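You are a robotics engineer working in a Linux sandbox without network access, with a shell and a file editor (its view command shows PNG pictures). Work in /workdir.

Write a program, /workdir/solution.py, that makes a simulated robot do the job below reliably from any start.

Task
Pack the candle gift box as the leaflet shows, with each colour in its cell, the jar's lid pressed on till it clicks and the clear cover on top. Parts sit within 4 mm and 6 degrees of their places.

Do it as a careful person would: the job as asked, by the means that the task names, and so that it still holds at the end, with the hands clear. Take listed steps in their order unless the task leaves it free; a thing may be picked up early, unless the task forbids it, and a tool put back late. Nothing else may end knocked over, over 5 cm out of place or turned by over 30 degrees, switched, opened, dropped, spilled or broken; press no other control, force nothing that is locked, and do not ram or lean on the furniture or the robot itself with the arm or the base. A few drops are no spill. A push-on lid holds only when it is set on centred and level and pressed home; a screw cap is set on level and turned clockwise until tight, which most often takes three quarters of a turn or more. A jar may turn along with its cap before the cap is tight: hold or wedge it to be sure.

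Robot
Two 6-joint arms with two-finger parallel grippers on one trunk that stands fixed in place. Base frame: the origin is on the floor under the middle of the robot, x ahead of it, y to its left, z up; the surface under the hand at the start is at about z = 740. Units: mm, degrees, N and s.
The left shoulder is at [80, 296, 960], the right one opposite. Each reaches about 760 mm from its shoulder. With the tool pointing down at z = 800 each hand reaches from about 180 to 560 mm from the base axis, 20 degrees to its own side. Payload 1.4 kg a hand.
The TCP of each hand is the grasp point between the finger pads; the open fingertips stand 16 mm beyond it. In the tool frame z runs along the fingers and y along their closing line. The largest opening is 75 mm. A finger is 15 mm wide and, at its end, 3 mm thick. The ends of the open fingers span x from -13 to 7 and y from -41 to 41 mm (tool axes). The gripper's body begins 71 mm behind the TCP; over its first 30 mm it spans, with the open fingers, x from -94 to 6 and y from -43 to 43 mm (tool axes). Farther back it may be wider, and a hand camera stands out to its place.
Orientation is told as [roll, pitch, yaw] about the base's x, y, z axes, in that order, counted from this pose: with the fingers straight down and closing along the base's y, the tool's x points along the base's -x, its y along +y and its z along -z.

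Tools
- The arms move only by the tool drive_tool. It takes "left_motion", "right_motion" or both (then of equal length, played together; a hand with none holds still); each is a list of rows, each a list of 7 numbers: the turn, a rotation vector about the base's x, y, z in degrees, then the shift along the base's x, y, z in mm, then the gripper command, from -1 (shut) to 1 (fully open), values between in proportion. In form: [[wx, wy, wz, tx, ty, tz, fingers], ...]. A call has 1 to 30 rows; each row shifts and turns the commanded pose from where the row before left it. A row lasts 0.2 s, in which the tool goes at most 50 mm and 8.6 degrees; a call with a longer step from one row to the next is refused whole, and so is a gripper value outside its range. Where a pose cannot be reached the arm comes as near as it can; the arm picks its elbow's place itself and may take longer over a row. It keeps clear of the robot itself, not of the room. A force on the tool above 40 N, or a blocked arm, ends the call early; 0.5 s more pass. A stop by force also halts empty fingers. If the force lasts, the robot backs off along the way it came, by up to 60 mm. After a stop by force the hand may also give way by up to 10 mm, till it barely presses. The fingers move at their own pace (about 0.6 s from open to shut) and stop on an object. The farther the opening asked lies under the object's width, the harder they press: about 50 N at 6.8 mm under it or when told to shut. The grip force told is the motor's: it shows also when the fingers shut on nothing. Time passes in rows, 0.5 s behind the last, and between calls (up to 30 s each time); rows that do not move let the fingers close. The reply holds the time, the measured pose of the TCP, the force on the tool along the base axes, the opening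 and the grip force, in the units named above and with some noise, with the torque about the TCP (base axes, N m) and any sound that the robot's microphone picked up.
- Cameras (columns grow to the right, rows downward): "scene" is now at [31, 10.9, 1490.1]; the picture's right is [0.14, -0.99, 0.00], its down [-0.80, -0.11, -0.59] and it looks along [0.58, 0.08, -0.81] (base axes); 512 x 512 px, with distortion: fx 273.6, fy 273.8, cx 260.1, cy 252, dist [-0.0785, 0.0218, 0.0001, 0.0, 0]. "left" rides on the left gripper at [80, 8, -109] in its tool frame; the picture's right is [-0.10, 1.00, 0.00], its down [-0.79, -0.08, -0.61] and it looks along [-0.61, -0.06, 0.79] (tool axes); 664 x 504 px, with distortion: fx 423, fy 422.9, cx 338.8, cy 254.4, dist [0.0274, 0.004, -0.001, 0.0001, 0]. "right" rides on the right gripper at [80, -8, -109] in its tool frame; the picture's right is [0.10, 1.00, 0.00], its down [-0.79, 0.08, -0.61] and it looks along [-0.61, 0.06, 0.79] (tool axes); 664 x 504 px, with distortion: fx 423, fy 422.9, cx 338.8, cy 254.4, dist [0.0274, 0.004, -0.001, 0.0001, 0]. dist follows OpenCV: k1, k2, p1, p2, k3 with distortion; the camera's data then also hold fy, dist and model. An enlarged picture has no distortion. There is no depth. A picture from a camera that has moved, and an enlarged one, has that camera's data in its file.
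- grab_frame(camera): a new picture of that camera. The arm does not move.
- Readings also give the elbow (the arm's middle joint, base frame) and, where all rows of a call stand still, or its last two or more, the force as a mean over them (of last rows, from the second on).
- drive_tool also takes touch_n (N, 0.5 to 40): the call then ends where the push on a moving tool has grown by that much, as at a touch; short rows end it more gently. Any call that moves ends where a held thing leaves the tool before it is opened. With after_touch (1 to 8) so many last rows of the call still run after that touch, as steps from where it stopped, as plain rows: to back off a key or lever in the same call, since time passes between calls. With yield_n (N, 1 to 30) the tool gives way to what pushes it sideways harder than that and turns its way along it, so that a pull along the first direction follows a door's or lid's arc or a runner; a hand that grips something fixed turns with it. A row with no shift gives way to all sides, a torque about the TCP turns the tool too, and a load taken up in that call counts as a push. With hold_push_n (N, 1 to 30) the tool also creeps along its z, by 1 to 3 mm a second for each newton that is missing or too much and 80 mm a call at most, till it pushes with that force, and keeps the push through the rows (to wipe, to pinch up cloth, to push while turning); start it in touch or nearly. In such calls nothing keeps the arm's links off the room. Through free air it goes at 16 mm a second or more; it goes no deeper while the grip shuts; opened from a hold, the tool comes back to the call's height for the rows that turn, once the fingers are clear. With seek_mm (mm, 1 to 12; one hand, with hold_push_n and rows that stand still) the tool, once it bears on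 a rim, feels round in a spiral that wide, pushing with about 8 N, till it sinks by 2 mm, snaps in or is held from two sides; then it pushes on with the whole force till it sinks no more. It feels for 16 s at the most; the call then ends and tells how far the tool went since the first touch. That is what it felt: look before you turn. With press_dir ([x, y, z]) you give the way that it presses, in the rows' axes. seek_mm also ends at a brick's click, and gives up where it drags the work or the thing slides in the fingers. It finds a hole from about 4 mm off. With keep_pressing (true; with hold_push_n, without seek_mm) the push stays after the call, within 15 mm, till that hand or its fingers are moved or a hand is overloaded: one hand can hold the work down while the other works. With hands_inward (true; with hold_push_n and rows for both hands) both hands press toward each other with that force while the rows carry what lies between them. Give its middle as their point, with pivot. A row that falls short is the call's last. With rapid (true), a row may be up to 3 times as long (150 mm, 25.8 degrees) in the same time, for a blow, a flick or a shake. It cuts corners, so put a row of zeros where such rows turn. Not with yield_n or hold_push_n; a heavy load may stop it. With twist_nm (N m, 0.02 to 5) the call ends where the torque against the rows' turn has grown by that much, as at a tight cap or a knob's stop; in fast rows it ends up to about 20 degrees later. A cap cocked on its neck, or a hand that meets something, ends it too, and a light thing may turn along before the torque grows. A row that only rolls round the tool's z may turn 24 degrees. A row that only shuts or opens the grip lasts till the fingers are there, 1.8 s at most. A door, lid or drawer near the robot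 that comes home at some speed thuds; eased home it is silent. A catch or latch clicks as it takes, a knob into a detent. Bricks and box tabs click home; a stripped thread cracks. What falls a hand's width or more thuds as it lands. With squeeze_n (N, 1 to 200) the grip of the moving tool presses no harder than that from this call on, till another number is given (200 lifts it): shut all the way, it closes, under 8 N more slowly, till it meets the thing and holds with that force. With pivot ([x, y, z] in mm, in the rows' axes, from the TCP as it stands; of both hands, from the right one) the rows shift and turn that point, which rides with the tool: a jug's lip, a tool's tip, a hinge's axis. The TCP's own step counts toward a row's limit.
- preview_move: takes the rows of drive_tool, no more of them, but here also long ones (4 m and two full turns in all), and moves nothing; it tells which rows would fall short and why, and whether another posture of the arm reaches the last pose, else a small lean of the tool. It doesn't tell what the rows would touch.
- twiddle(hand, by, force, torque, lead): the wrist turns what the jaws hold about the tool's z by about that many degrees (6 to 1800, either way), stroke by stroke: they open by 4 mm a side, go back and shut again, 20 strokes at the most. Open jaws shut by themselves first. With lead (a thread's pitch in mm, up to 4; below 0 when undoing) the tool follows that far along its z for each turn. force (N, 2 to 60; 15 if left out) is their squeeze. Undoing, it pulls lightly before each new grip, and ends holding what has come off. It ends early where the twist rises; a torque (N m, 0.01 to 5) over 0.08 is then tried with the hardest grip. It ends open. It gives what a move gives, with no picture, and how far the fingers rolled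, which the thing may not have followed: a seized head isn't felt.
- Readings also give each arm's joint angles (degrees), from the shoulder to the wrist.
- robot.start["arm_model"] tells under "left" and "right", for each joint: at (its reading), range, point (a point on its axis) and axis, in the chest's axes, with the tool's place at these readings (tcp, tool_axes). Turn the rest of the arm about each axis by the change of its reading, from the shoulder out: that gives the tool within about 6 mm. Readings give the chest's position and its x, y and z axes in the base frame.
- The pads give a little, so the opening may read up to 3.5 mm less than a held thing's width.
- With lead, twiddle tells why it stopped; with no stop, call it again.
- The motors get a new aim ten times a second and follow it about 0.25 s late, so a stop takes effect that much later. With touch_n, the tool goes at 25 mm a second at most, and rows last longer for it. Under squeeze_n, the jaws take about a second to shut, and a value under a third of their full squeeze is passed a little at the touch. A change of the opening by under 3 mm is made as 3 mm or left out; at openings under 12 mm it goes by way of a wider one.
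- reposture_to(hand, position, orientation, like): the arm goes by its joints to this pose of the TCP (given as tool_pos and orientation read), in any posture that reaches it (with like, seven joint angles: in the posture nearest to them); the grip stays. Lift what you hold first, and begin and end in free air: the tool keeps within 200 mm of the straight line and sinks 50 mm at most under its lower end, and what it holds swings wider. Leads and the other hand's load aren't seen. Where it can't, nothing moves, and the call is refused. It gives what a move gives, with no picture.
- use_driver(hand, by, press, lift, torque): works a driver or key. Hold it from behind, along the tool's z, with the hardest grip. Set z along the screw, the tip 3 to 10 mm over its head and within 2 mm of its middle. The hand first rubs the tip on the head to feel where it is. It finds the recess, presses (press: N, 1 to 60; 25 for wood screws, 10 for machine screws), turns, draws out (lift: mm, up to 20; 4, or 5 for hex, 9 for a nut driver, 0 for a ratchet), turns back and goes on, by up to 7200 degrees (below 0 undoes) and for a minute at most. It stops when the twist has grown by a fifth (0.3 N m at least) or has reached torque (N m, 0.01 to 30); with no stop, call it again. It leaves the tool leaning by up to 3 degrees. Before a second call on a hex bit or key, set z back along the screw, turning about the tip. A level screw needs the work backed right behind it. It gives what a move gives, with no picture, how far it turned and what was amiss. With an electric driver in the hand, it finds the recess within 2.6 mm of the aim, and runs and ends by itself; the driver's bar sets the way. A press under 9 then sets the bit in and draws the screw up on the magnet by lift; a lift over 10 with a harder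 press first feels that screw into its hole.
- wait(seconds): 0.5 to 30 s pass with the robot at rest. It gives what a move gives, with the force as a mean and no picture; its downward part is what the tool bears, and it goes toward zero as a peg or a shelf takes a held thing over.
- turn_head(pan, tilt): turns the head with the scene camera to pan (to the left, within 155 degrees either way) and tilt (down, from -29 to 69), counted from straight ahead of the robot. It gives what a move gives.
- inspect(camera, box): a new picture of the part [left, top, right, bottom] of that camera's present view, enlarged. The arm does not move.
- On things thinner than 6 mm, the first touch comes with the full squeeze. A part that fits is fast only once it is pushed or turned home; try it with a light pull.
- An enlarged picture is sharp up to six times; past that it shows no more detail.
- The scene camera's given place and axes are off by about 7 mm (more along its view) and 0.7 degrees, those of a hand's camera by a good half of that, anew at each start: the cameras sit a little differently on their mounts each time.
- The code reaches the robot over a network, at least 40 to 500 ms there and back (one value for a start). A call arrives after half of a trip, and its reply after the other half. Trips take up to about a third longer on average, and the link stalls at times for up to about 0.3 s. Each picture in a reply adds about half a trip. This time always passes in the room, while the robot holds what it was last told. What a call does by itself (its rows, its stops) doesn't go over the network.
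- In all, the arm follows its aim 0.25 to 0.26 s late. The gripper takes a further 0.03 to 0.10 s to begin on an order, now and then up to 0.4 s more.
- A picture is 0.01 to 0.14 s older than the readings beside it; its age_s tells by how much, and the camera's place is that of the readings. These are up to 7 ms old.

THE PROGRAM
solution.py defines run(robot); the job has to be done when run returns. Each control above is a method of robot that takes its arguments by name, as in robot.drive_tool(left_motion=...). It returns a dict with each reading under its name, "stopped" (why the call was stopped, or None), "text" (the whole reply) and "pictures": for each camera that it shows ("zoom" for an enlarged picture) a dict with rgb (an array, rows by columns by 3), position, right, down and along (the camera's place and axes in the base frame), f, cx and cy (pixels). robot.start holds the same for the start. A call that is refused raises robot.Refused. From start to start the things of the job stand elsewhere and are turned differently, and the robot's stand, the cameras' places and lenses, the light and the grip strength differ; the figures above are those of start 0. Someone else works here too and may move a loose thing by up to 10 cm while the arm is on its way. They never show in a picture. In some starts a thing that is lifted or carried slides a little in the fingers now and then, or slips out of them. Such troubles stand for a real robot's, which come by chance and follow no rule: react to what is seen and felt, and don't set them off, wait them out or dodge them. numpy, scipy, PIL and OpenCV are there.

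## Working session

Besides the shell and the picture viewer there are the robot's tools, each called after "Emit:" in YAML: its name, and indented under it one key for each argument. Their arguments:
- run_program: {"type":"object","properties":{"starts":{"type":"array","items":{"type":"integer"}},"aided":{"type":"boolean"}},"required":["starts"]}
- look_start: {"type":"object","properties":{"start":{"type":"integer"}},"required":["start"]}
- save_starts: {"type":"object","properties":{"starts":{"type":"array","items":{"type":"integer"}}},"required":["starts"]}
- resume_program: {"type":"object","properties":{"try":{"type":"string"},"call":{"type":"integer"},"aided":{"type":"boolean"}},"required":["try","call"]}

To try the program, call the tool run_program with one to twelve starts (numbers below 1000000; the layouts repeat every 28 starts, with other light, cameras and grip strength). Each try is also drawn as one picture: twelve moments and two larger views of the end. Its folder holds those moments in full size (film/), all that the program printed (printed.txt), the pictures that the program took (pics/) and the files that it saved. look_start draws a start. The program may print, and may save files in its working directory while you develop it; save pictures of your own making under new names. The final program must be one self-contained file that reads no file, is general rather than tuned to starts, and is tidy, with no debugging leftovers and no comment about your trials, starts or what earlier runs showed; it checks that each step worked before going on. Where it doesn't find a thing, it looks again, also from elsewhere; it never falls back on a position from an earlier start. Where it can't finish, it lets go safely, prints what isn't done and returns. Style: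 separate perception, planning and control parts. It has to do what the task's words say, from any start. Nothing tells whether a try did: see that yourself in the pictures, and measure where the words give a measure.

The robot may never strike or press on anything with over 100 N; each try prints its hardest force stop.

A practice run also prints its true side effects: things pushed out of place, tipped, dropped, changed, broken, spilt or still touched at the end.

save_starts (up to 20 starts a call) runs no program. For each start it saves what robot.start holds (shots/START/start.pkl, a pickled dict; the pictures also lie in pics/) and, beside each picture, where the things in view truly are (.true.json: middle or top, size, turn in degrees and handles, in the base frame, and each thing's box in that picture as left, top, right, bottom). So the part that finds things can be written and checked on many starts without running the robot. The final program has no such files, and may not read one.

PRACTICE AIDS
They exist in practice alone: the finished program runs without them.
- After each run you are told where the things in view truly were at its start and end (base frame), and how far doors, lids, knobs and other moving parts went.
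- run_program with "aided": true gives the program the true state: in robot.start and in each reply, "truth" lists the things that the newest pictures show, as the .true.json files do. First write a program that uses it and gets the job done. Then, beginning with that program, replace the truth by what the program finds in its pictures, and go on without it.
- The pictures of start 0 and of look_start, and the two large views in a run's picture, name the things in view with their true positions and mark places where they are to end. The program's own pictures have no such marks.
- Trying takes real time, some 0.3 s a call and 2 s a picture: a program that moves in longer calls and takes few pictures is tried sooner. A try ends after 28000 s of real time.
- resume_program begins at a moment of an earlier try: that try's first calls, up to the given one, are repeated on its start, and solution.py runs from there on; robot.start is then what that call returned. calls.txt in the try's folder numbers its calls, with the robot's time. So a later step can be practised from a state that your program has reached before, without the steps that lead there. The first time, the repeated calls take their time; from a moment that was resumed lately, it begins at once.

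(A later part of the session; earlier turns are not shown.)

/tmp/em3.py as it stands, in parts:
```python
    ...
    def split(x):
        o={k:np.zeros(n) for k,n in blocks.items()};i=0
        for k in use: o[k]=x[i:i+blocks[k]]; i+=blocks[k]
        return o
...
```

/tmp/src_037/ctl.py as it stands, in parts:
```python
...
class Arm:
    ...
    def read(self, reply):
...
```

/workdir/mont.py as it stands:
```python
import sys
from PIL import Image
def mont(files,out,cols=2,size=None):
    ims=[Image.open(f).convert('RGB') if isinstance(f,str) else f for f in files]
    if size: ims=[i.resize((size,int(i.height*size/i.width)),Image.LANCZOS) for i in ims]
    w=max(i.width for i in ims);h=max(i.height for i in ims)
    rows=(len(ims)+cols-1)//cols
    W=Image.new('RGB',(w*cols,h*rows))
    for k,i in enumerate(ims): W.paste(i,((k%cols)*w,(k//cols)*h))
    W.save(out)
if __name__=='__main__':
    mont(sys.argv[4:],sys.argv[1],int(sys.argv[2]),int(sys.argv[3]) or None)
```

Emit:
run_program:
  starts: [87,90,92,93,94,95,97,98,99,100,104,131]

```text
start 87: the program ran to its end; ended at 865 s after 511 calls; force stops 0; side effects: none; picture: runs/037_start87/film.png
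truly, at the start (base frame, mm): short card divider middle [483.0, 195.0, 766.0], turned 0.0 degrees; short card divider middle [483.0, 162.0, 766.0], turned 0.0 degrees; long card divider middle [483.0, 129.0, 766.0], turned 0.0 degrees; long card divider middle [483.0, 96.0, 766.0], turned 0.0 degrees; pink tulip gift candle middle [410.0, -185.0, 776.0], turned -39.0 degrees; pink tulip gift candle middle [275.0, -100.0, 767.0], turned -166.0 degrees; green tulip gift candle middle [280.0, -199.0, 767.0], turned -152.0 degrees; green tulip gift candle middle [349.0, -277.0, 776.0], turned 22.0 degrees; orange tulip gift candle middle [456.0, -418.0, 776.0], turned -90.0 degrees; orange tulip gift candle middle [381.0, -438.0, 776.0], turned -56.0 degrees; blue tulip gift candle middle [277.0, -398.0, 767.0], turned -153.0 degrees; blue tulip gift candle middle [514.0, -305.0, 776.0], turned 112.0 degrees; white jar candle middle [438.0, -261.0, 773.0], turned -90.0 degrees; clear box cover middle [481.0, 360.0, 794.0], turned 157.0 degrees; wooden jar lid middle [542.0, -413.0, 757.0], turned 131.0 degrees; shallow pink gift box middle [483.0, -35.0, 768.0], turned -90.0 degrees
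truly, at the end (base frame, mm): short card divider middle [451.0, -35.0, 771.0], turned -91.0 degrees; short card divider middle [513.0, -35.0, 771.0], turned -91.0 degrees; long card divider middle [481.0, -64.0, 771.0], turned -1.0 degrees; long card divider middle [482.0, -6.0, 771.0], turned 0.0 degrees; pink tulip gift candle middle [544.0, -93.0, 781.0], turned -31.0 degrees; pink tulip gift candle middle [421.0, 22.0, 781.0], turned -151.0 degrees; green tulip gift candle middle [419.0, -33.0, 781.0], turned 29.0 degrees; green tulip gift candle middle [544.0, -35.0, 781.0], turned 89.0 degrees; orange tulip gift candle middle [544.0, 20.0, 781.0], turned -30.0 degrees; orange tulip gift candle middle [421.0, -92.0, 781.0], turned 29.0 degrees; blue tulip gift candle middle [482.0, -94.0, 781.0], turned -31.0 degrees; blue tulip gift candle middle [484.0, 24.0, 781.0], turned 149.0 degrees; white jar candle middle [481.0, -35.0, 778.0], turned -49.0 degrees; clear box cover middle [482.0, -35.0, 799.0], turned 89.0 degrees; wooden jar lid middle [481.0, -35.0, 804.0], turned 171.0 degrees
The gift box is packed.

start 90: the program ran to its end; ended at 1764 s after 957 calls; force stops 0; side effects: none; picture: runs/037_start90/film.png
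truly, at the start (base frame, mm): short card divider middle [533.0, 345.0, 766.0], turned 0.0 degrees; short card divider middle [533.0, 312.0, 766.0], turned 0.0 degrees; long card divider middle [533.0, 279.0, 766.0], turned 0.0 degrees; long card divider middle [533.0, 246.0, 766.0], turned 0.0 degrees; pink tulip gift candle middle [359.0, 59.0, 776.0], turned -162.0 degrees; pink tulip gift candle middle [326.0, -24.0, 767.0], turned 101.0 degrees; green tulip gift candle middle [449.0, -37.0, 776.0], turned 87.0 degrees; green tulip gift candle middle [504.0, -199.0, 776.0], turned -2.0 degrees; orange tulip gift candle middle [568.0, -187.0, 776.0], turned -90.0 degrees; orange tulip gift candle middle [355.0, -111.0, 776.0], turned -61.0 degrees; blue tulip gift candle middle [362.0, -231.0, 776.0], turned 106.0 degrees; blue tulip gift candle middle [460.0, -298.0, 776.0], turned -93.0 degrees; white jar candle middle [488.0, -111.0, 773.0], turned -90.0 degrees; clear box cover middle [543.0, 498.0, 794.0], turned -123.0 degrees; wooden jar lid middle [568.0, -266.0, 757.0], turned 107.0 degrees; gift box board middle [498.0, 140.0, 751.0], turned -90.0 degrees
truly, at the end (base frame, mm): short card divider middle [500.0, 116.0, 771.0], turned -90.0 degrees; short card divider middle [562.0, 116.0, 771.0], turned -90.0 degrees; long card divider middle [531.0, 87.0, 771.0], turned 0.0 degrees; long card divider middle [531.0, 145.0, 771.0], turned 0.0 degrees; pink tulip gift candle middle [593.0, 58.0, 781.0], turned -150.0 degrees; pink tulip gift candle middle [469.0, 172.0, 781.0], turned 90.0 degrees; green tulip gift candle middle [593.0, 116.0, 781.0], turned 90.0 degrees; green tulip gift candle middle [470.0, 116.0, 781.0], turned 30.0 degrees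; orange tulip gift candle middle [595.0, 173.0, 781.0], turned -30.0 degrees; blue tulip gift candle middle [531.0, 173.0, 781.0], turned 150.0 degrees; blue tulip gift candle middle [533.0, 59.0, 781.0], turned -31.0 degrees; white jar candle middle [530.0, 116.0, 778.0], turned -100.0 degrees; clear box cover middle [543.0, 498.0, 794.0], turned -123.0 degrees; wooden jar lid middle [530.0, 116.0, 804.0], turned -166.0 degrees
Stopped: the part for the next place cannot be found or reached.
Not in place: orange tulip, cover

start 92: the program ran to its end; ended at 808 s after 480 calls; force stops 0; side effects: none; picture: runs/037_start92/film.png
truly, at the start (base frame, mm): short card divider middle [533.0, 295.0, 766.0], turned 0.0 degrees; short card divider middle [533.0, 262.0, 766.0], turned 0.0 degrees; long card divider middle [533.0, 229.0, 766.0], turned 0.0 degrees; long card divider middle [533.0, 196.0, 766.0], turned 0.0 degrees; pink tulip gift candle middle [565.0, -105.0, 776.0], turned -2.0 degrees; pink tulip gift candle middle [576.0, -336.0, 776.0], turned -61.0 degrees; green tulip gift candle middle [325.0, 16.0, 767.0], turned -171.0 degrees; green tulip gift candle middle [402.0, -345.0, 776.0], turned -62.0 degrees; orange tulip gift candle middle [580.0, -266.0, 776.0], turned 167.0 degrees; orange tulip gift candle middle [418.0, -240.0, 776.0], turned -149.0 degrees; blue tulip gift candle middle [494.0, -237.0, 776.0], turned 97.0 degrees; blue tulip gift candle middle [352.0, 88.0, 776.0], turned 150.0 degrees; white jar candle middle [488.0, -161.0, 773.0], turned -90.0 degrees; clear box cover middle [482.0, 501.0, 794.0], turned -115.0 degrees; wooden jar lid middle [493.0, -80.0, 757.0], turned 44.0 degrees
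truly, at the end (base frame, mm): short card divider middle [563.0, 66.0, 771.0], turned -90.0 degrees; short card divider middle [501.0, 67.0, 771.0], turned -90.0 degrees; long card divider middle [533.0, 37.0, 771.0], turned 0.0 degrees; long card divider middle [533.0, 96.0, 771.0], turned 0.0 degrees; pink tulip gift candle middle [594.0, 8.0, 781.0], turned 30.0 degrees; pink tulip gift candle middle [471.0, 124.0, 781.0], turned -30.0 degrees; green tulip gift candle middle [592.0, 66.0, 781.0], turned -151.0 degrees; green tulip gift candle middle [471.0, 67.0, 781.0], turned -27.0 degrees; orange tulip gift candle middle [471.0, 9.0, 781.0], turned -150.0 degrees; orange tulip gift candle middle [596.0, 123.0, 781.0], turned -150.0 degrees; blue tulip gift candle middle [534.0, 7.0, 781.0], turned 150.0 degrees; blue tulip gift candle middle [531.0, 125.0, 781.0], turned 149.0 degrees; white jar candle middle [533.0, 65.0, 778.0], turned -61.0 degrees; clear box cover middle [532.0, 65.0, 799.0], turned 90.0 degrees; wooden jar lid middle [533.0, 65.0, 804.0], turned 54.0 degrees
The gift box is packed.

start 93: the program ran to its end; ended at 992 s after 510 calls; force stops 0; side effects: none; picture: runs/037_start93/film.png
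truly, at the start (base frame, mm): short card divider middle [483.0, 295.0, 766.0], turned 0.0 degrees; short card divider middle [483.0, 262.0, 766.0], turned 0.0 degrees; long card divider middle [483.0, 229.0, 766.0], turned 0.0 degrees; long card divider middle [483.0, 196.0, 766.0], turned 0.0 degrees; pink tulip gift candle middle [505.0, -151.0, 776.0], turned -101.0 degrees; pink tulip gift candle middle [304.0, 16.0, 776.0], turned -26.0 degrees; green tulip gift candle middle [438.0, -85.0, 776.0], turned -90.0 degrees; green tulip gift candle middle [420.0, -276.0, 776.0], turned 96.0 degrees; orange tulip gift candle middle [509.0, -403.0, 759.0], turned -20.0 degrees; orange tulip gift candle middle [319.0, -187.0, 776.0], turned -61.0 degrees; blue tulip gift candle middle [332.0, -346.0, 776.0], turned 123.0 degrees; blue tulip gift candle middle [518.0, -85.0, 776.0], turned -90.0 degrees; white jar candle middle [492.0, -221.0, 773.0], turned -102.0 degrees; clear box cover middle [507.0, 513.0, 792.0], turned -92.0 degrees; wooden jar lid middle [287.0, -62.0, 753.0], turned -94.0 degrees
truly, at the end (base frame, mm): short card divider middle [514.0, 64.0, 771.0], turned -90.0 degrees; short card divider middle [452.0, 65.0, 771.0], turned -90.0 degrees; long card divider middle [483.0, 35.0, 771.0], turned 0.0 degrees; long card divider middle [484.0, 94.0, 771.0], turned 0.0 degrees; pink tulip gift candle middle [544.0, 6.0, 781.0], turned -90.0 degrees; pink tulip gift candle middle [422.0, 123.0, 781.0], turned -30.0 degrees; green tulip gift candle middle [544.0, 65.0, 781.0], turned -91.0 degrees; green tulip gift candle middle [422.0, 64.0, 781.0], turned 150.0 degrees; orange tulip gift candle middle [423.0, 7.0, 781.0], turned 29.0 degrees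; orange tulip gift candle middle [545.0, 123.0, 781.0], turned -30.0 degrees; blue tulip gift candle middle [484.0, 8.0, 781.0], turned -151.0 degrees; blue tulip gift candle middle [483.0, 121.0, 781.0], turned -90.0 degrees; white jar candle middle [484.0, 66.0, 778.0], turned -62.0 degrees; clear box cover middle [482.0, 65.0, 799.0], turned 90.0 degrees; wooden jar lid middle [484.0, 66.0, 804.0], turned -106.0 degrees
The gift box is packed.

start 94: the program ran to its end; ended at 1137 s after 534 calls; force stops 0; side effects: none; picture: runs/037_start94/film.png
truly, at the start (base frame, mm): short card divider middle [483.0, 245.0, 766.0], turned 0.0 degrees; short card divider middle [483.0, 212.0, 766.0], turned 0.0 degrees; long card divider middle [483.0, 179.0, 766.0], turned 0.0 degrees; long card divider middle [483.0, 146.0, 766.0], turned 0.0 degrees; pink tulip gift candle middle [334.0, -111.0, 776.0], turned -65.0 degrees; pink tulip gift candle middle [370.0, -352.0, 776.0], turned 106.0 degrees; green tulip gift candle middle [278.0, -376.0, 767.0], turned -12.0 degrees; green tulip gift candle middle [594.0, -352.0, 776.0], turned -17.0 degrees; orange tulip gift candle middle [427.0, -271.0, 776.0], turned 56.0 degrees; orange tulip gift candle middle [440.0, -149.0, 776.0], turned 165.0 degrees; blue tulip gift candle middle [331.0, -226.0, 776.0], turned -47.0 degrees; blue tulip gift candle middle [518.0, -135.0, 776.0], turned -90.0 degrees; white jar candle middle [519.0, -202.0, 773.0], turned -39.0 degrees; clear box cover middle [419.0, 445.0, 794.0], turned 144.0 degrees; wooden jar lid middle [482.0, -355.0, 757.0], turned 49.0 degrees
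truly, at the end (base frame, mm): short card divider middle [451.0, 16.0, 771.0], turned -90.0 degrees; short card divider middle [513.0, 16.0, 771.0], turned -90.0 degrees; long card divider middle [483.0, -13.0, 771.0], turned 0.0 degrees; long card divider middle [483.0, 45.0, 771.0], turned 0.0 degrees; pink tulip gift candle middle [419.0, 73.0, 781.0], turned -34.0 degrees; pink tulip gift candle middle [544.0, -42.0, 781.0], turned 150.0 degrees; green tulip gift candle middle [422.0, 17.0, 781.0], turned -30.0 degrees; green tulip gift candle middle [544.0, 16.0, 781.0], turned 30.0 degrees; orange tulip gift candle middle [545.0, 74.0, 781.0], turned 90.0 degrees; orange tulip gift candle middle [421.0, -41.0, 781.0], turned -151.0 degrees; blue tulip gift candle middle [484.0, -43.0, 781.0], turned 31.0 degrees; blue tulip gift candle middle [483.0, 72.0, 781.0], turned -29.0 degrees; white jar candle middle [482.0, 15.0, 778.0], turned 0.0 degrees; clear box cover middle [483.0, 16.0, 799.0], turned 90.0 degrees; wooden jar lid middle [482.0, 15.0, 804.0], turned 99.0 degrees
The gift box is packed.

start 95: the program ran to its end; ended at 1131 s after 561 calls; force stops 0; side effects: none; picture: runs/037_start95/film.png
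truly, at the start (base frame, mm): short card divider middle [533.0, 295.0, 766.0], turned 0.0 degrees; short card divider middle [533.0, 262.0, 766.0], turned 0.0 degrees; long card divider middle [533.0, 229.0, 766.0], turned 0.0 degrees; long card divider middle [533.0, 196.0, 766.0], turned 0.0 degrees; pink tulip gift candle middle [391.0, -124.0, 776.0], turned -121.0 degrees; pink tulip gift candle middle [568.0, -161.0, 776.0], turned -90.0 degrees; green tulip gift candle middle [440.0, -321.0, 776.0], turned -42.0 degrees; green tulip gift candle middle [448.0, -238.0, 776.0], turned -164.0 degrees; orange tulip gift candle middle [568.0, -237.0, 776.0], turned -90.0 degrees; orange tulip gift candle middle [544.0, -305.0, 776.0], turned -87.0 degrees; blue tulip gift candle middle [363.0, -241.0, 776.0], turned 43.0 degrees; blue tulip gift candle middle [554.0, -94.0, 776.0], turned 168.0 degrees; white jar candle middle [473.0, -141.0, 773.0], turned 149.0 degrees; clear box cover middle [542.0, 453.0, 794.0], turned 60.0 degrees; wooden jar lid middle [657.0, -273.0, 754.0], turned 47.0 degrees
truly, at the end (base frame, mm): short card divider middle [500.0, 66.0, 771.0], turned -90.0 degrees; short card divider middle [562.0, 66.0, 771.0], turned -90.0 degrees; long card divider middle [531.0, 38.0, 771.0], turned 0.0 degrees; long card divider middle [531.0, 95.0, 771.0], turned 0.0 degrees; pink tulip gift candle middle [593.0, 8.0, 781.0], turned -90.0 degrees; pink tulip gift candle middle [469.0, 124.0, 781.0], turned -30.0 degrees; green tulip gift candle middle [470.0, 68.0, 781.0], turned 30.0 degrees; green tulip gift candle middle [592.0, 65.0, 781.0], turned -150.0 degrees; orange tulip gift candle middle [593.0, 125.0, 781.0], turned -29.0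 degrees; orange tulip gift candle middle [470.0, 10.0, 781.0], turned -30.0 degrees; blue tulip gift candle middle [530.0, 127.0, 781.0], turned 30.0 degrees; blue tulip gift candle middle [532.0, 8.0, 781.0], turned -150.0 degrees; white jar candle middle [532.0, 66.0, 778.0], turned 178.0 degrees; clear box cover middle [532.0, 67.0, 799.0], turned -90.0 degrees; wooden jar lid middle [532.0, 66.0, 804.0], turned 99.0 degrees
The gift box is packed.

start 97: the program ran to its end; ended at 1108 s after 628 calls; force stops 0; side effects: none; picture: runs/037_start97/film.png
truly, at the start (base frame, mm): short card divider middle [483.0, 345.0, 766.0], turned 0.0 degrees; short card divider middle [483.0, 312.0, 766.0], turned 0.0 degrees; long card divider middle [483.0, 279.0, 766.0], turned 0.0 degrees; long card divider middle [483.0, 246.0, 766.0], turned 0.0 degrees; pink tulip gift candle middle [335.0, -67.0, 776.0], turned -17.0 degrees; pink tulip gift candle middle [440.0, -57.0, 776.0], turned 86.0 degrees; green tulip gift candle middle [664.0, -214.0, 759.0], turned -90.0 degrees; green tulip gift candle middle [526.0, -198.0, 776.0], turned 125.0 degrees; orange tulip gift candle middle [514.0, -364.0, 759.0], turned 150.0 degrees; orange tulip gift candle middle [321.0, 100.0, 776.0], turned 10.0 degrees; blue tulip gift candle middle [329.0, -143.0, 776.0], turned -35.0 degrees; blue tulip gift candle middle [518.0, -35.0, 776.0], turned -90.0 degrees; white jar candle middle [315.0, -239.0, 773.0], turned -102.0 degrees; clear box cover middle [416.0, 512.0, 794.0], turned 136.0 degrees; wooden jar lid middle [443.0, -306.0, 755.0], turned -45.0 degrees
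truly, at the end (base frame, mm): short card divider middle [450.0, 115.0, 771.0], turned -91.0 degrees; short card divider middle [512.0, 115.0, 771.0], turned -91.0 degrees; long card divider middle [480.0, 86.0, 771.0], turned -1.0 degrees; long card divider middle [481.0, 145.0, 771.0], turned 0.0 degrees; pink tulip gift candle middle [418.0, 175.0, 781.0], turned -31.0 degrees; pink tulip gift candle middle [542.0, 57.0, 781.0], turned 89.0 degrees; green tulip gift candle middle [417.0, 116.0, 781.0], turned -91.0 degrees; green tulip gift candle middle [542.0, 114.0, 781.0], turned 150.0 degrees; orange tulip gift candle middle [418.0, 59.0, 781.0], turned -91.0 degrees; orange tulip gift candle middle [545.0, 172.0, 781.0], turned 29.0 degrees; blue tulip gift candle middle [482.0, 174.0, 781.0], turned -31.0 degrees; blue tulip gift candle middle [480.0, 58.0, 781.0], turned -90.0 degrees; white jar candle middle [480.0, 114.0, 778.0], turned -92.0 degrees; clear box cover middle [481.0, 114.0, 799.0], turned 90.0 degrees; wooden jar lid middle [480.0, 114.0, 804.0], turned 163.0 degrees
The gift box is packed.

start 98: the program ran to its end; ended at 880 s after 530 calls; force stops 0; side effects: none; picture: runs/037_start98/film.png
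truly, at the start (base frame, mm): short card divider middle [483.0, 145.0, 766.0], turned 0.0 degrees; short card divider middle [483.0, 112.0, 766.0], turned 0.0 degrees; long card divider middle [483.0, 79.0, 766.0], turned 0.0 degrees; long card divider middle [483.0, 46.0, 766.0], turned 0.0 degrees; pink tulip gift candle middle [446.0, -559.0, 759.0], turned -2.0 degrees; pink tulip gift candle middle [396.0, -410.0, 776.0], turned 6.0 degrees; green tulip gift candle middle [330.0, -313.0, 776.0], turned 18.0 degrees; green tulip gift candle middle [302.0, -148.0, 776.0], turned -56.0 degrees; orange tulip gift candle middle [360.0, -485.0, 776.0], turned 156.0 degrees; orange tulip gift candle middle [274.0, -419.0, 767.0], turned -20.0 degrees; blue tulip gift candle middle [492.0, -241.0, 776.0], turned -170.0 degrees; white jar candle middle [333.0, -54.0, 773.0], turned 164.0 degrees; clear box cover middle [474.0, 352.0, 794.0], turned -178.0 degrees; wooden jar lid middle [512.0, -419.0, 757.0], turned -67.0 degrees; shallow pink gift box middle [483.0, -85.0, 768.0], turned -90.0 degrees; gift box board middle [448.0, -60.0, 751.0], turned -90.0 degrees
truly, at the end (base frame, mm): short card divider middle [513.0, -84.0, 771.0], turned -90.0 degrees; short card divider middle [451.0, -85.0, 771.0], turned -90.0 degrees; long card divider middle [482.0, -56.0, 771.0], turned 0.0 degrees; long card divider middle [482.0, -114.0, 771.0], turned 0.0 degrees; pink tulip gift candle middle [422.0, -26.0, 781.0], turned -150.0 degrees; pink tulip gift candle middle [546.0, -142.0, 781.0], turned 90.0 degrees; green tulip gift candle middle [546.0, -85.0, 781.0], turned 30.0 degrees; green tulip gift candle middle [422.0, -86.0, 781.0], turned -30.0 degrees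; orange tulip gift candle middle [545.0, -27.0, 781.0], turned -90.0 degrees; orange tulip gift candle middle [422.0, -141.0, 781.0], turned 90.0 degrees; blue tulip gift candle middle [484.0, -144.0, 781.0], turned 147.0 degrees; blue tulip gift candle middle [483.0, -26.0, 781.0], turned -149.0 degrees; white jar candle middle [484.0, -85.0, 778.0], turned 171.0 degrees; clear box cover middle [483.0, -86.0, 799.0], turned 90.0 degrees; wooden jar lid middle [484.0, -85.0, 804.0], turned -37.0 degrees
The gift box is packed.

start 99: the program ran to its end; ended at 1165 s after 540 calls; force stops 0; side effects: none; picture: runs/037_start99/film.png
truly, at the start (base frame, mm): short card divider middle [433.0, 145.0, 766.0], turned 0.0 degrees; short card divider middle [433.0, 112.0, 766.0], turned 0.0 degrees; long card divider middle [433.0, 79.0, 766.0], turned 0.0 degrees; long card divider middle [433.0, 46.0, 766.0], turned 0.0 degrees; pink tulip gift candle middle [283.0, -197.0, 776.0], turned 42.0 degrees; pink tulip gift candle middle [466.0, -417.0, 776.0], turned -178.0 degrees; green tulip gift candle middle [365.0, -298.0, 776.0], turned 34.0 degrees; green tulip gift candle middle [228.0, -275.0, 767.0], turned -62.0 degrees; orange tulip gift candle middle [610.0, -434.0, 760.0], turned -86.0 degrees; orange tulip gift candle middle [276.0, -478.0, 776.0], turned -8.0 degrees; blue tulip gift candle middle [384.0, -386.0, 776.0], turned 118.0 degrees; blue tulip gift candle middle [468.0, -235.0, 776.0], turned -90.0 degrees; white jar candle middle [461.0, -492.0, 773.0], turned 123.0 degrees; clear box cover middle [472.0, 309.0, 794.0], turned -117.0 degrees; wooden jar lid middle [388.0, -492.0, 757.0], turned 178.0 degrees
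truly, at the end (base frame, mm): short card divider middle [463.0, -85.0, 771.0], turned -90.0 degrees; short card divider middle [401.0, -85.0, 771.0], turned -90.0 degrees; long card divider middle [432.0, -56.0, 771.0], turned 0.0 degrees; long card divider middle [432.0, -114.0, 771.0], turned 0.0 degrees; pink tulip gift candle middle [494.0, -142.0, 781.0], turned 151.0 degrees; pink tulip gift candle middle [372.0, -26.0, 781.0], turned -90.0 degrees; green tulip gift candle middle [495.0, -83.0, 781.0], turned 90.0 degrees; green tulip gift candle middle [371.0, -84.0, 781.0], turned 30.0 degrees; orange tulip gift candle middle [371.0, -142.0, 781.0], turned -150.0 degrees; orange tulip gift candle middle [496.0, -24.0, 781.0], turned 150.0 degrees; blue tulip gift candle middle [433.0, -143.0, 781.0], turned -151.0 degrees; blue tulip gift candle middle [433.0, -25.0, 781.0], turned -30.0 degrees; white jar candle middle [433.0, -84.0, 778.0], turned -166.0 degrees; clear box cover middle [433.0, -84.0, 799.0], turned 90.0 degrees; wooden jar lid middle [433.0, -84.0, 804.0], turned -121.0 degrees
The gift box is packed.

start 100: the program ran to its end; ended at 998 s after 457 calls; force stops 0; side effects: none; picture: runs/037_start100/film.png
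truly, at the start (base frame, mm): short card divider middle [433.0, 145.0, 766.0], turned 0.0 degrees; short card divider middle [433.0, 112.0, 766.0], turned 0.0 degrees; long card divider middle [433.0, 79.0, 766.0], turned 0.0 degrees; long card divider middle [433.0, 46.0, 766.0], turned 0.0 degrees; pink tulip gift candle middle [412.0, -231.0, 776.0], turned -71.0 degrees; pink tulip gift candle middle [499.0, -456.0, 776.0], turned -83.0 degrees; green tulip gift candle middle [326.0, -489.0, 776.0], turned 90.0 degrees; green tulip gift candle middle [335.0, -234.0, 776.0], turned 154.0 degrees; orange tulip gift candle middle [468.0, -387.0, 776.0], turned -90.0 degrees; orange tulip gift candle middle [400.0, -455.0, 776.0], turned -107.0 degrees; blue tulip gift candle middle [265.0, -367.0, 776.0], turned 175.0 degrees; blue tulip gift candle middle [281.0, -62.0, 776.0], turned 135.0 degrees; white jar candle middle [226.0, -291.0, 768.0], turned 74.0 degrees; clear box cover middle [485.0, 318.0, 793.0], turned -146.0 degrees; wooden jar lid middle [264.0, -159.0, 757.0], turned -87.0 degrees; gift box board middle [398.0, -60.0, 751.0], turned -90.0 degrees
truly, at the end (base frame, mm): short card divider middle [463.0, -86.0, 771.0], turned -90.0 degrees; short card divider middle [401.0, -86.0, 771.0], turned -90.0 degrees; long card divider middle [432.0, -57.0, 771.0], turned 0.0 degrees; long card divider middle [432.0, -115.0, 771.0], turned 0.0 degrees; pink tulip gift candle middle [494.0, -143.0, 781.0], turned -30.0 degrees; pink tulip gift candle middle [370.0, -26.0, 781.0], turned -30.0 degrees; green tulip gift candle middle [370.0, -85.0, 781.0], turned -150.0 degrees; green tulip gift candle middle [493.0, -85.0, 781.0], turned 151.0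 degrees; orange tulip gift candle middle [370.0, -143.0, 781.0], turned -30.0 degrees; orange tulip gift candle middle [496.0, -26.0, 781.0], turned -30.0 degrees; blue tulip gift candle middle [433.0, -27.0, 781.0], turned -32.0 degrees; blue tulip gift candle middle [432.0, -143.0, 781.0], turned 148.0 degrees; white jar candle middle [432.0, -86.0, 778.0], turned 175.0 degrees; clear box cover middle [432.0, -87.0, 799.0], turned 90.0 degrees; wooden jar lid middle [432.0, -86.0, 804.0], turned -147.0 degrees
The gift box is packed.

start 104: the program ran to its end; ended at 1798 s after 1054 calls; force stops 0; side effects: none; picture: runs/037_start104/film.png
truly, at the start (base frame, mm): short card divider middle [533.0, 295.0, 766.0], turned 0.0 degrees; short card divider middle [533.0, 262.0, 766.0], turned 0.0 degrees; long card divider middle [533.0, 229.0, 766.0], turned 0.0 degrees; long card divider middle [533.0, 196.0, 766.0], turned 0.0 degrees; pink tulip gift candle middle [378.0, 94.0, 776.0], turned 41.0 degrees; pink tulip gift candle middle [357.0, -322.0, 776.0], turned 125.0 degrees; green tulip gift candle middle [566.0, -261.0, 776.0], turned -48.0 degrees; green tulip gift candle middle [717.0, -239.0, 760.0], turned -75.0 degrees; orange tulip gift candle middle [384.0, -151.0, 776.0], turned -158.0 degrees; orange tulip gift candle middle [326.0, -29.0, 767.0], turned 67.0 degrees; blue tulip gift candle middle [433.0, -406.0, 760.0], turned -175.0 degrees; blue tulip gift candle middle [524.0, -88.0, 776.0], turned 13.0 degrees; white jar candle middle [493.0, -185.0, 773.0], turned 165.0 degrees; clear box cover middle [645.0, 542.0, 791.0], turned -66.0 degrees; wooden jar lid middle [485.0, -267.0, 757.0], turned 94.0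 degrees
truly, at the end (base frame, mm): short card divider middle [561.0, 64.0, 771.0], turned -90.0 degrees; short card divider middle [499.0, 64.0, 771.0], turned -90.0 degrees; long card divider middle [530.0, 34.0, 771.0], turned 0.0 degrees; long card divider middle [530.0, 92.0, 771.0], turned 0.0 degrees; pink tulip gift candle middle [594.0, 7.0, 781.0], turned 30.0 degrees; pink tulip gift candle middle [470.0, 121.0, 781.0], turned 152.0 degrees; green tulip gift candle middle [593.0, 66.0, 781.0], turned -30.0 degrees; green tulip gift candle middle [468.0, 65.0, 781.0], turned -30.0 degrees; orange tulip gift candle middle [470.0, 7.0, 781.0], turned -150.0 degrees; orange tulip gift candle middle [592.0, 121.0, 781.0], turned 90.0 degrees; blue tulip gift candle middle [532.0, 6.0, 781.0], turned 30.0 degrees; blue tulip gift candle middle [530.0, 123.0, 781.0], turned 29.0 degrees; white jar candle middle [530.0, 65.0, 778.0], turned -156.0 degrees; clear box cover middle [531.0, 65.0, 799.0], turned -90.0 degrees; wooden jar lid middle [530.0, 65.0, 804.0], turned 143.0 degrees
The gift box is packed.

start 131: the program ran to its end; ended at 898 s after 537 calls; force stops 0; side effects: none; picture: runs/037_start131/film.png
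truly, at the start (base frame, mm): short card divider middle [583.0, 295.0, 766.0], turned 0.0 degrees; short card divider middle [583.0, 262.0, 766.0], turned 0.0 degrees; long card divider middle [583.0, 229.0, 766.0], turned 0.0 degrees; long card divider middle [583.0, 196.0, 766.0], turned 0.0 degrees; pink tulip gift candle middle [407.0, -59.0, 776.0], turned -55.0 degrees; pink tulip gift candle middle [487.0, -93.0, 776.0], turned 2.0 degrees; green tulip gift candle middle [516.0, -236.0, 776.0], turned -4.0 degrees; green tulip gift candle middle [460.0, -334.0, 776.0], turned 15.0 degrees; orange tulip gift candle middle [531.0, -299.0, 776.0], turned 162.0 degrees; orange tulip gift candle middle [436.0, 105.0, 776.0], turned 142.0 degrees; blue tulip gift candle middle [541.0, -158.0, 776.0], turned 66.0 degrees; blue tulip gift candle middle [412.0, -135.0, 776.0], turned 37.0 degrees; white jar candle middle [373.0, -243.0, 768.0], turned 134.0 degrees; clear box cover middle [680.0, 451.0, 792.0], turned 5.0 degrees; wooden jar lid middle [642.0, -327.0, 757.0], turned 16.0 degrees
truly, at the end (base frame, mm): short card divider middle [521.0, 68.0, 771.0], turned -90.0 degrees; short card divider middle [583.0, 68.0, 771.0], turned -90.0 degrees; long card divider middle [552.0, 39.0, 771.0], turned 0.0 degrees; long card divider middle [552.0, 97.0, 771.0], turned 0.0 degrees; pink tulip gift candle middle [490.0, 126.0, 781.0], turned -33.0 degrees; pink tulip gift candle middle [617.0, 8.0, 781.0], turned 30.0 degrees; green tulip gift candle middle [490.0, 66.0, 781.0], turned 30.0 degrees; green tulip gift candle middle [612.0, 69.0, 781.0], turned 32.0 degrees; orange tulip gift candle middle [490.0, 10.0, 781.0], turned -150.0 degrees;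 orange tulip gift candle middle [610.0, 126.0, 781.0], turned 149.0 degrees; blue tulip gift candle middle [552.0, 10.0, 781.0], turned 90.0 degrees; blue tulip gift candle middle [551.0, 128.0, 781.0], turned 31.0 degrees; white jar candle middle [553.0, 67.0, 778.0], turned 145.0 degrees; clear box cover middle [552.0, 68.0, 799.0], turned -90.0 degrees; wooden jar lid middle [553.0, 67.0, 804.0], turned 27.0 degrees
The gift box is packed.
```

View /workdir/runs/037_start90/film.png

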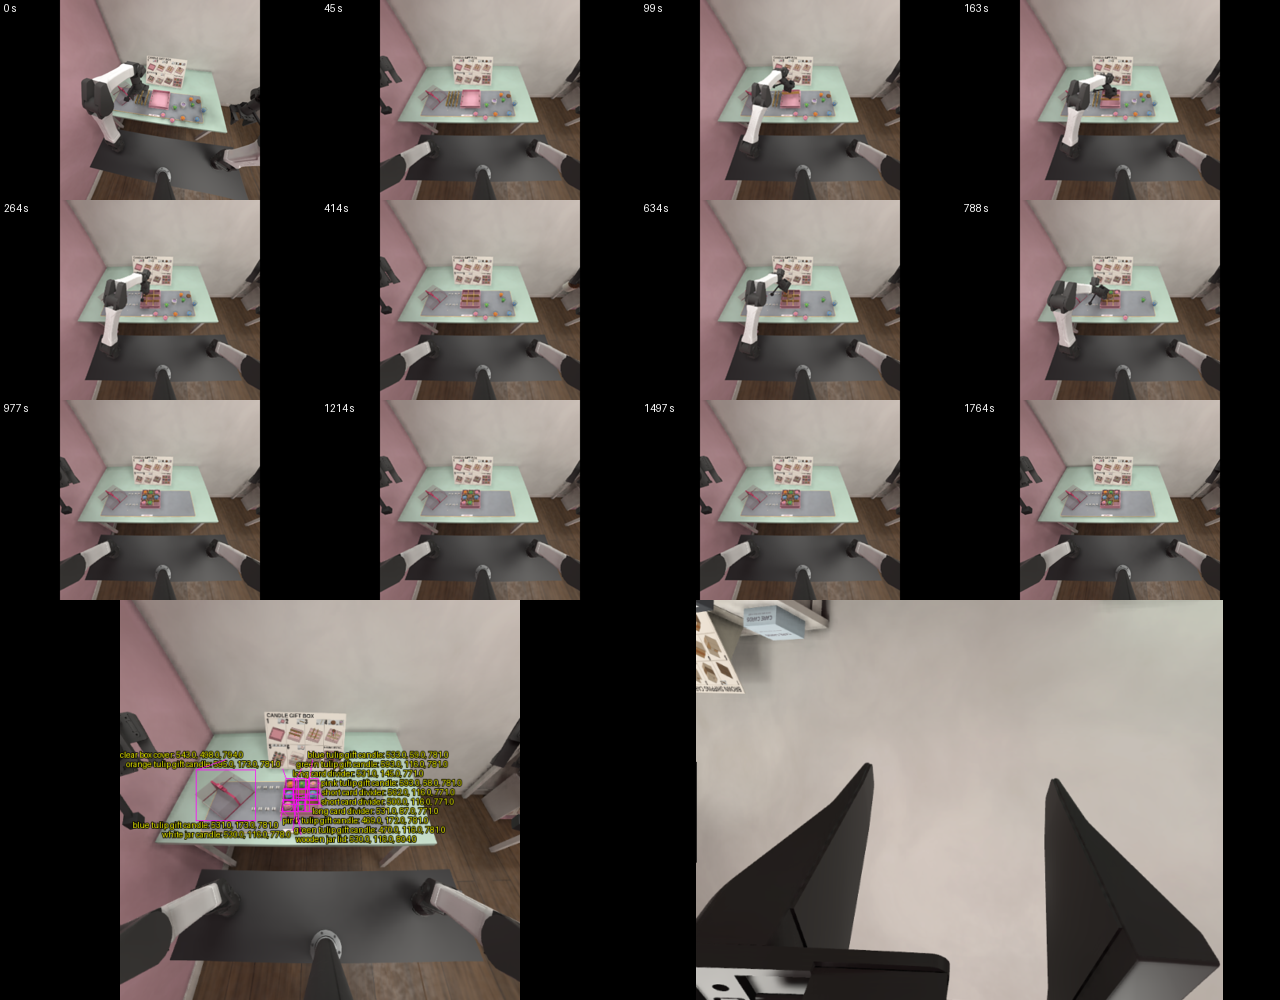

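```bash
cd /workdir; ls runs/037_start90 runs/037_start131; ls runs/037_start90/pics | wc -l; ls runs/037_start90/pics | head -20; cat runs/037_start90/printed.txt
```

```text
runs/037_start131:
calls.txt
film
film.png
pics
printed.txt
solution.py

runs/037_start90:
calls.txt
film
film.png
pics
printed.txt
solution.py
862
000_left.json
000_left.png
000_right.json
000_right.png
000_scene.json
000_scene.png
008_scene.json
008_scene.png
009_zoom.json
009_zoom.png
010_zoom.json
010_zoom.png
011_zoom.json
011_zoom.png
012_zoom.json
012_zoom.png
013_zoom.json
013_zoom.png
014_zoom.json
014_zoom.png
Stopped: the part for the next place cannot be found or reached.
Not in place: orange tulip, cover
```

```bash
cd /workdir; python3 - <<'E'
import re,glob,os
L=open('runs/037_start90/calls.txt').read().splitlines()
print(L[:3]); 
# surveys: runs of >=3 inspect
i=0;S=[]
for k,l in enumerate(L):
    if 'inspect' in l and k+2<len(L) and 'inspect' in L[k+1] and 'inspect' in L[k+2] and 'inspect' not in L[k-1]: S.append(l)
print(S)
print([l for l in L if 'drive_tool' not in l and 'inspect' not in l and 'grab' not in l])
E
```

```text
['1 0.9 s reposture_to', '2 5.0 s drive_tool', '3 6.0 s reposture_to']
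['7 11.6 s inspect', '60 122.0 s inspect', '92 178.0 s inspect', '125 236.8 s inspect', '160 297.8 s inspect', '186 345.8 s inspect', '194 362.4 s inspect', '220 413.2 s inspect', '230 436.2 s inspect', '253 480.6 s inspect', '268 511.0 s inspect', '290 556.8 s inspect', '305 590.2 s inspect', '333 645.0 s inspect', '360 696.7 s inspect', '383 743.5 s inspect', '409 796.5 s inspect', '453 869.7 s inspect', '475 914.6 s inspect', '513 978.0 s inspect', '539 1022.7 s inspect', '565 1067.4 s inspect', '591 1121.0 s inspect', '617 1166.0 s inspect', '643 1218.6 s inspect', '669 1267.4 s inspect', '695 1312.4 s inspect', '721 1360.7 s inspect', '747 1405.2 s inspect', '773 1452.8 s inspect', '799 1497.1 s inspect', '825 1541.9 s inspect', '851 1585.6 s inspect', '877 1628.9 s inspect', '903 1672.2 s inspect', '929 1715.7 s inspect', '955 1763.3 s inspect']
['1 0.9 s reposture_to', '3 6.0 s reposture_to', '5 11.0 s turn_head', '266 504.0 s reposture_to', '303 583.4 s reposture_to']
```

```bash
cd /workdir; P=runs/037_start90/pics; ls $P | grep png | awk -F_ '$1>=215 && $1<=520' | tr '\n' ' '; python3 mont.py /tmp/m.png 4 400 $P/220_zoom.png $P/230_zoom.png $P/253_zoom.png $P/268_zoom.png $P/290_zoom.png $P/305_zoom.png $P/333_zoom.png $P/360_zoom.png $P/383_zoom.png $P/409_zoom.png $P/453_zoom.png $P/475_zoom.png 2>&1 | tail -1
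```

```text
221_zoom.png 222_zoom.png 223_zoom.png 227_right.png 230_zoom.png 231_zoom.png 232_zoom.png 235_right.png 239_right.png 244_right.png 248_right.png 254_right.png 258_zoom.png 259_zoom.png 261_zoom.png 263_right.png 270_zoom.png 271_zoom.png 272_zoom.png 275_right.png 278_right.png 283_right.png 286_right.png 294_zoom.png 295_zoom.png 296_zoom.png 301_left.png 305_left.png 311_zoom.png 312_zoom.png 313_zoom.png 316_right.png 320_right.png 328_right.png 334_zoom.png 335_zoom.png 336_zoom.png 341_left.png 344_left.png 350_zoom.png 351_zoom.png 352_zoom.png 357_left.png 360_left.png 364_left.png 368_left.png 380_zoom.png 381_zoom.png 382_zoom.png 385_left.png 388_left.png 395_left.png 400_left.png 408_zoom.png 409_zoom.png 410_zoom.png 414_left.png 417_left.png 422_left.png 425_left.png 432_zoom.png 433_zoom.png 434_zoom.png 439_left.png 442_left.png 452_left.png 454_left.png 460_zoom.png 461_zoom.png 462_zoom.png 465_right.png 470_right.png 484_right.png 488_right.png 505_zoom.png 506_zoom.png 507_zoom.png 511_left.png 514_left.png 518_left.png FileNotFoundError: [Errno 2] No such file or directory: 'runs/037_start90/pics/220_zoom.png'
```

```bash
cd /workdir; cat > /tmp/surv.py <<'E'
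import sys,glob,os,re
d=sys.argv[1]; fs=sorted(glob.glob(d+'/pics/*.png'),key=lambda f:int(os.path.basename(f).split('_')[0]))
n=[int(os.path.basename(f).split('_')[0]) for f in fs]; z=['zoom' in f for f in fs]
out=[fs[i] for i in range(1,len(fs)-2) if z[i] and z[i+1] and z[i+2] and not z[i-1]]
print(*out)
E
S=($(python3 /tmp/surv.py runs/037_start90)); echo ${#S[@]}; echo ${S[@]:6:16} | sed 's#runs/037_start90/pics/##g'; python3 mont.py /tmp/m.png 4 400 ${S[@]:7:12}
```

```text
37
230_zoom.png 258_zoom.png 270_zoom.png 294_zoom.png 311_zoom.png 334_zoom.png 350_zoom.png 380_zoom.png 408_zoom.png 432_zoom.png 460_zoom.png 505_zoom.png 528_zoom.png 568_zoom.png 594_zoom.png 621_zoom.png
```

View /tmp/m.png

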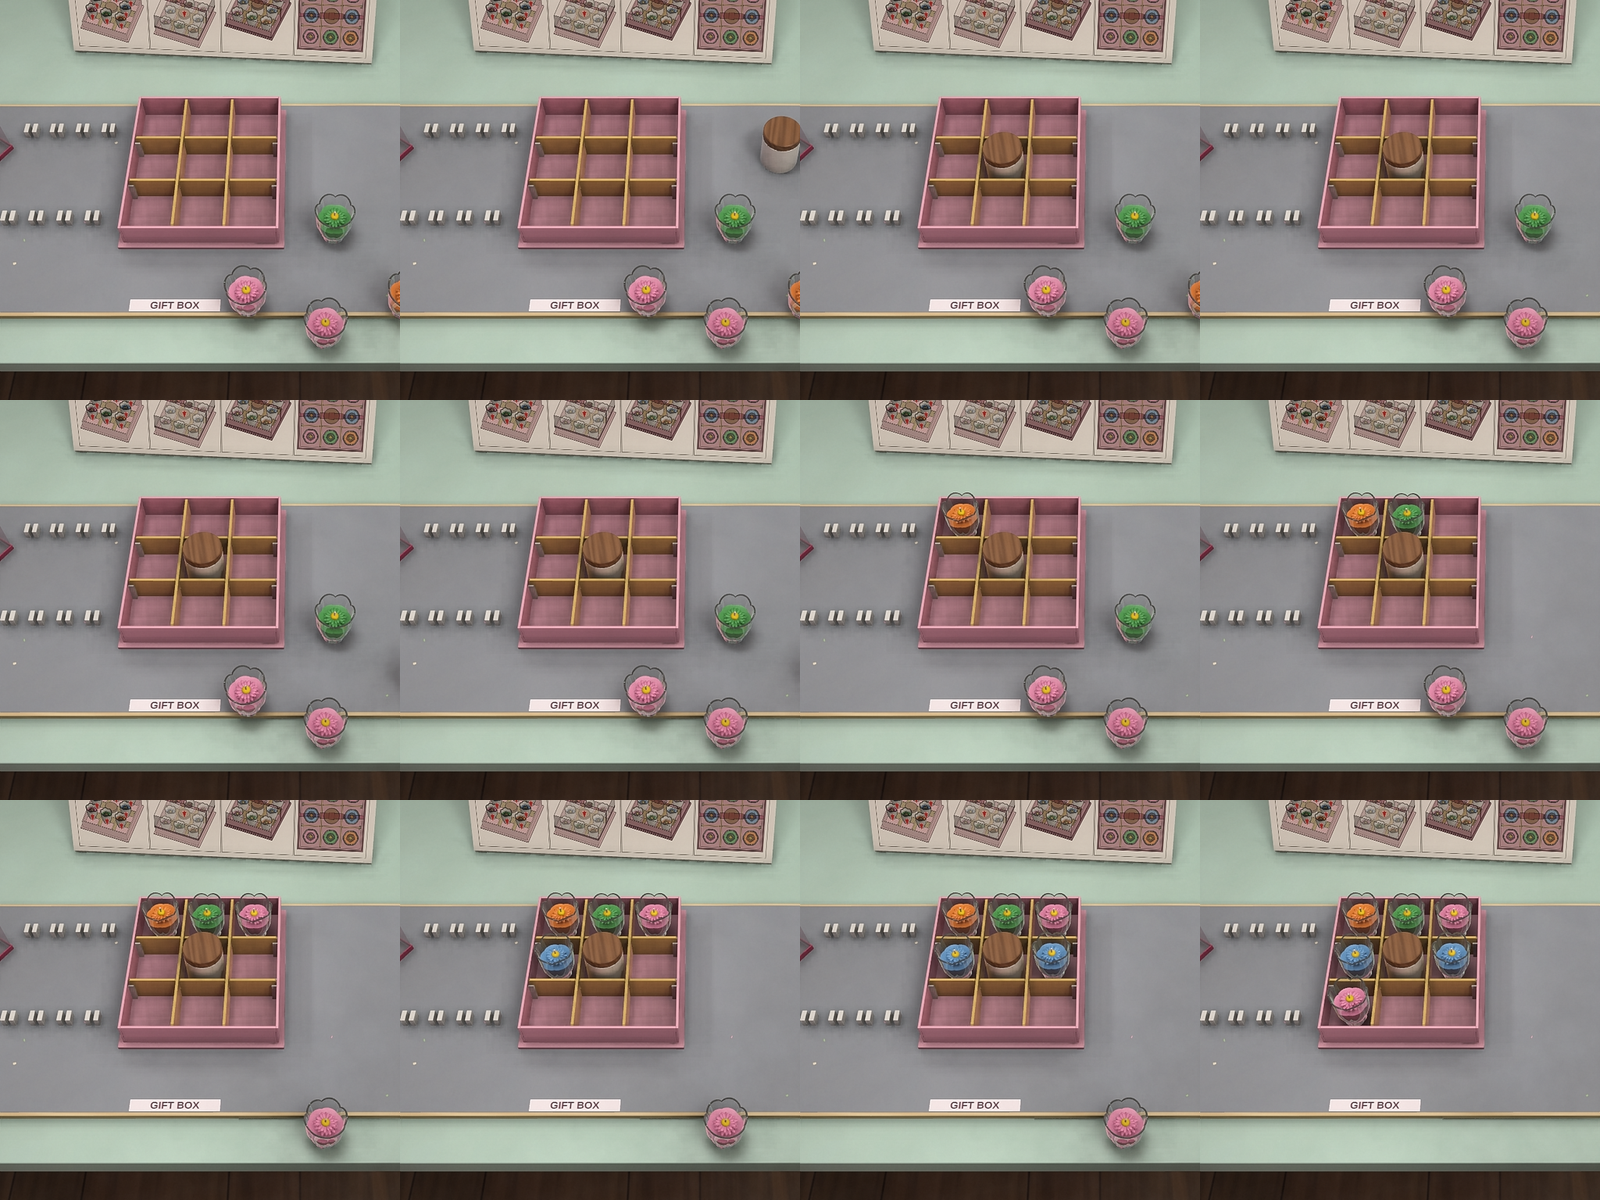

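```bash
cd /workdir; P=runs/037_start90/pics; sed -n '255,310p' runs/037_start90/calls.txt | tr '\n' ';'; python3 mont.py /tmp/m.png 4 400 $P/295_zoom.png $P/301_left.png $P/305_left.png $P/312_zoom.png $P/313_zoom.png $P/316_right.png $P/320_right.png $P/328_right.png $P/335_zoom.png $P/341_left.png $P/344_left.png $P/351_zoom.png
```

```text
255 481.4 s inspect;256 483.5 s drive_tool;257 490.2 s drive_tool;258 491.2 s drive_tool;259 491.4 s grab_frame;260 493.4 s drive_tool;261 494.5 s drive_tool;262 496.9 s drive_tool;263 497.1 s grab_frame;264 500.4 s drive_tool;265 503.0 s drive_tool;266 504.0 s reposture_to;267 510.8 s drive_tool;268 511.0 s inspect;269 511.4 s inspect;270 511.7 s inspect;271 516.2 s drive_tool;272 521.8 s drive_tool;273 522.0 s grab_frame;274 524.6 s drive_tool;275 525.7 s drive_tool;276 528.1 s drive_tool;277 528.3 s grab_frame;278 529.7 s drive_tool;279 530.8 s drive_tool;280 532.0 s drive_tool;281 534.9 s drive_tool;282 537.7 s drive_tool;283 541.7 s drive_tool;284 541.9 s grab_frame;285 545.0 s drive_tool;286 547.4 s drive_tool;287 548.9 s drive_tool;288 551.2 s drive_tool;289 556.5 s drive_tool;290 556.8 s inspect;291 557.1 s inspect;292 557.5 s inspect;293 561.7 s drive_tool;294 568.4 s drive_tool;295 569.4 s drive_tool;296 569.6 s grab_frame;297 571.6 s drive_tool;298 573.9 s drive_tool;299 574.2 s grab_frame;300 577.5 s drive_tool;301 580.1 s drive_tool;302 582.4 s drive_tool;303 583.4 s reposture_to;304 589.9 s drive_tool;305 590.2 s inspect;306 590.5 s inspect;307 590.9 s inspect;308 595.4 s drive_tool;309 602.1 s drive_tool;310 603.1 s drive_tool;
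```

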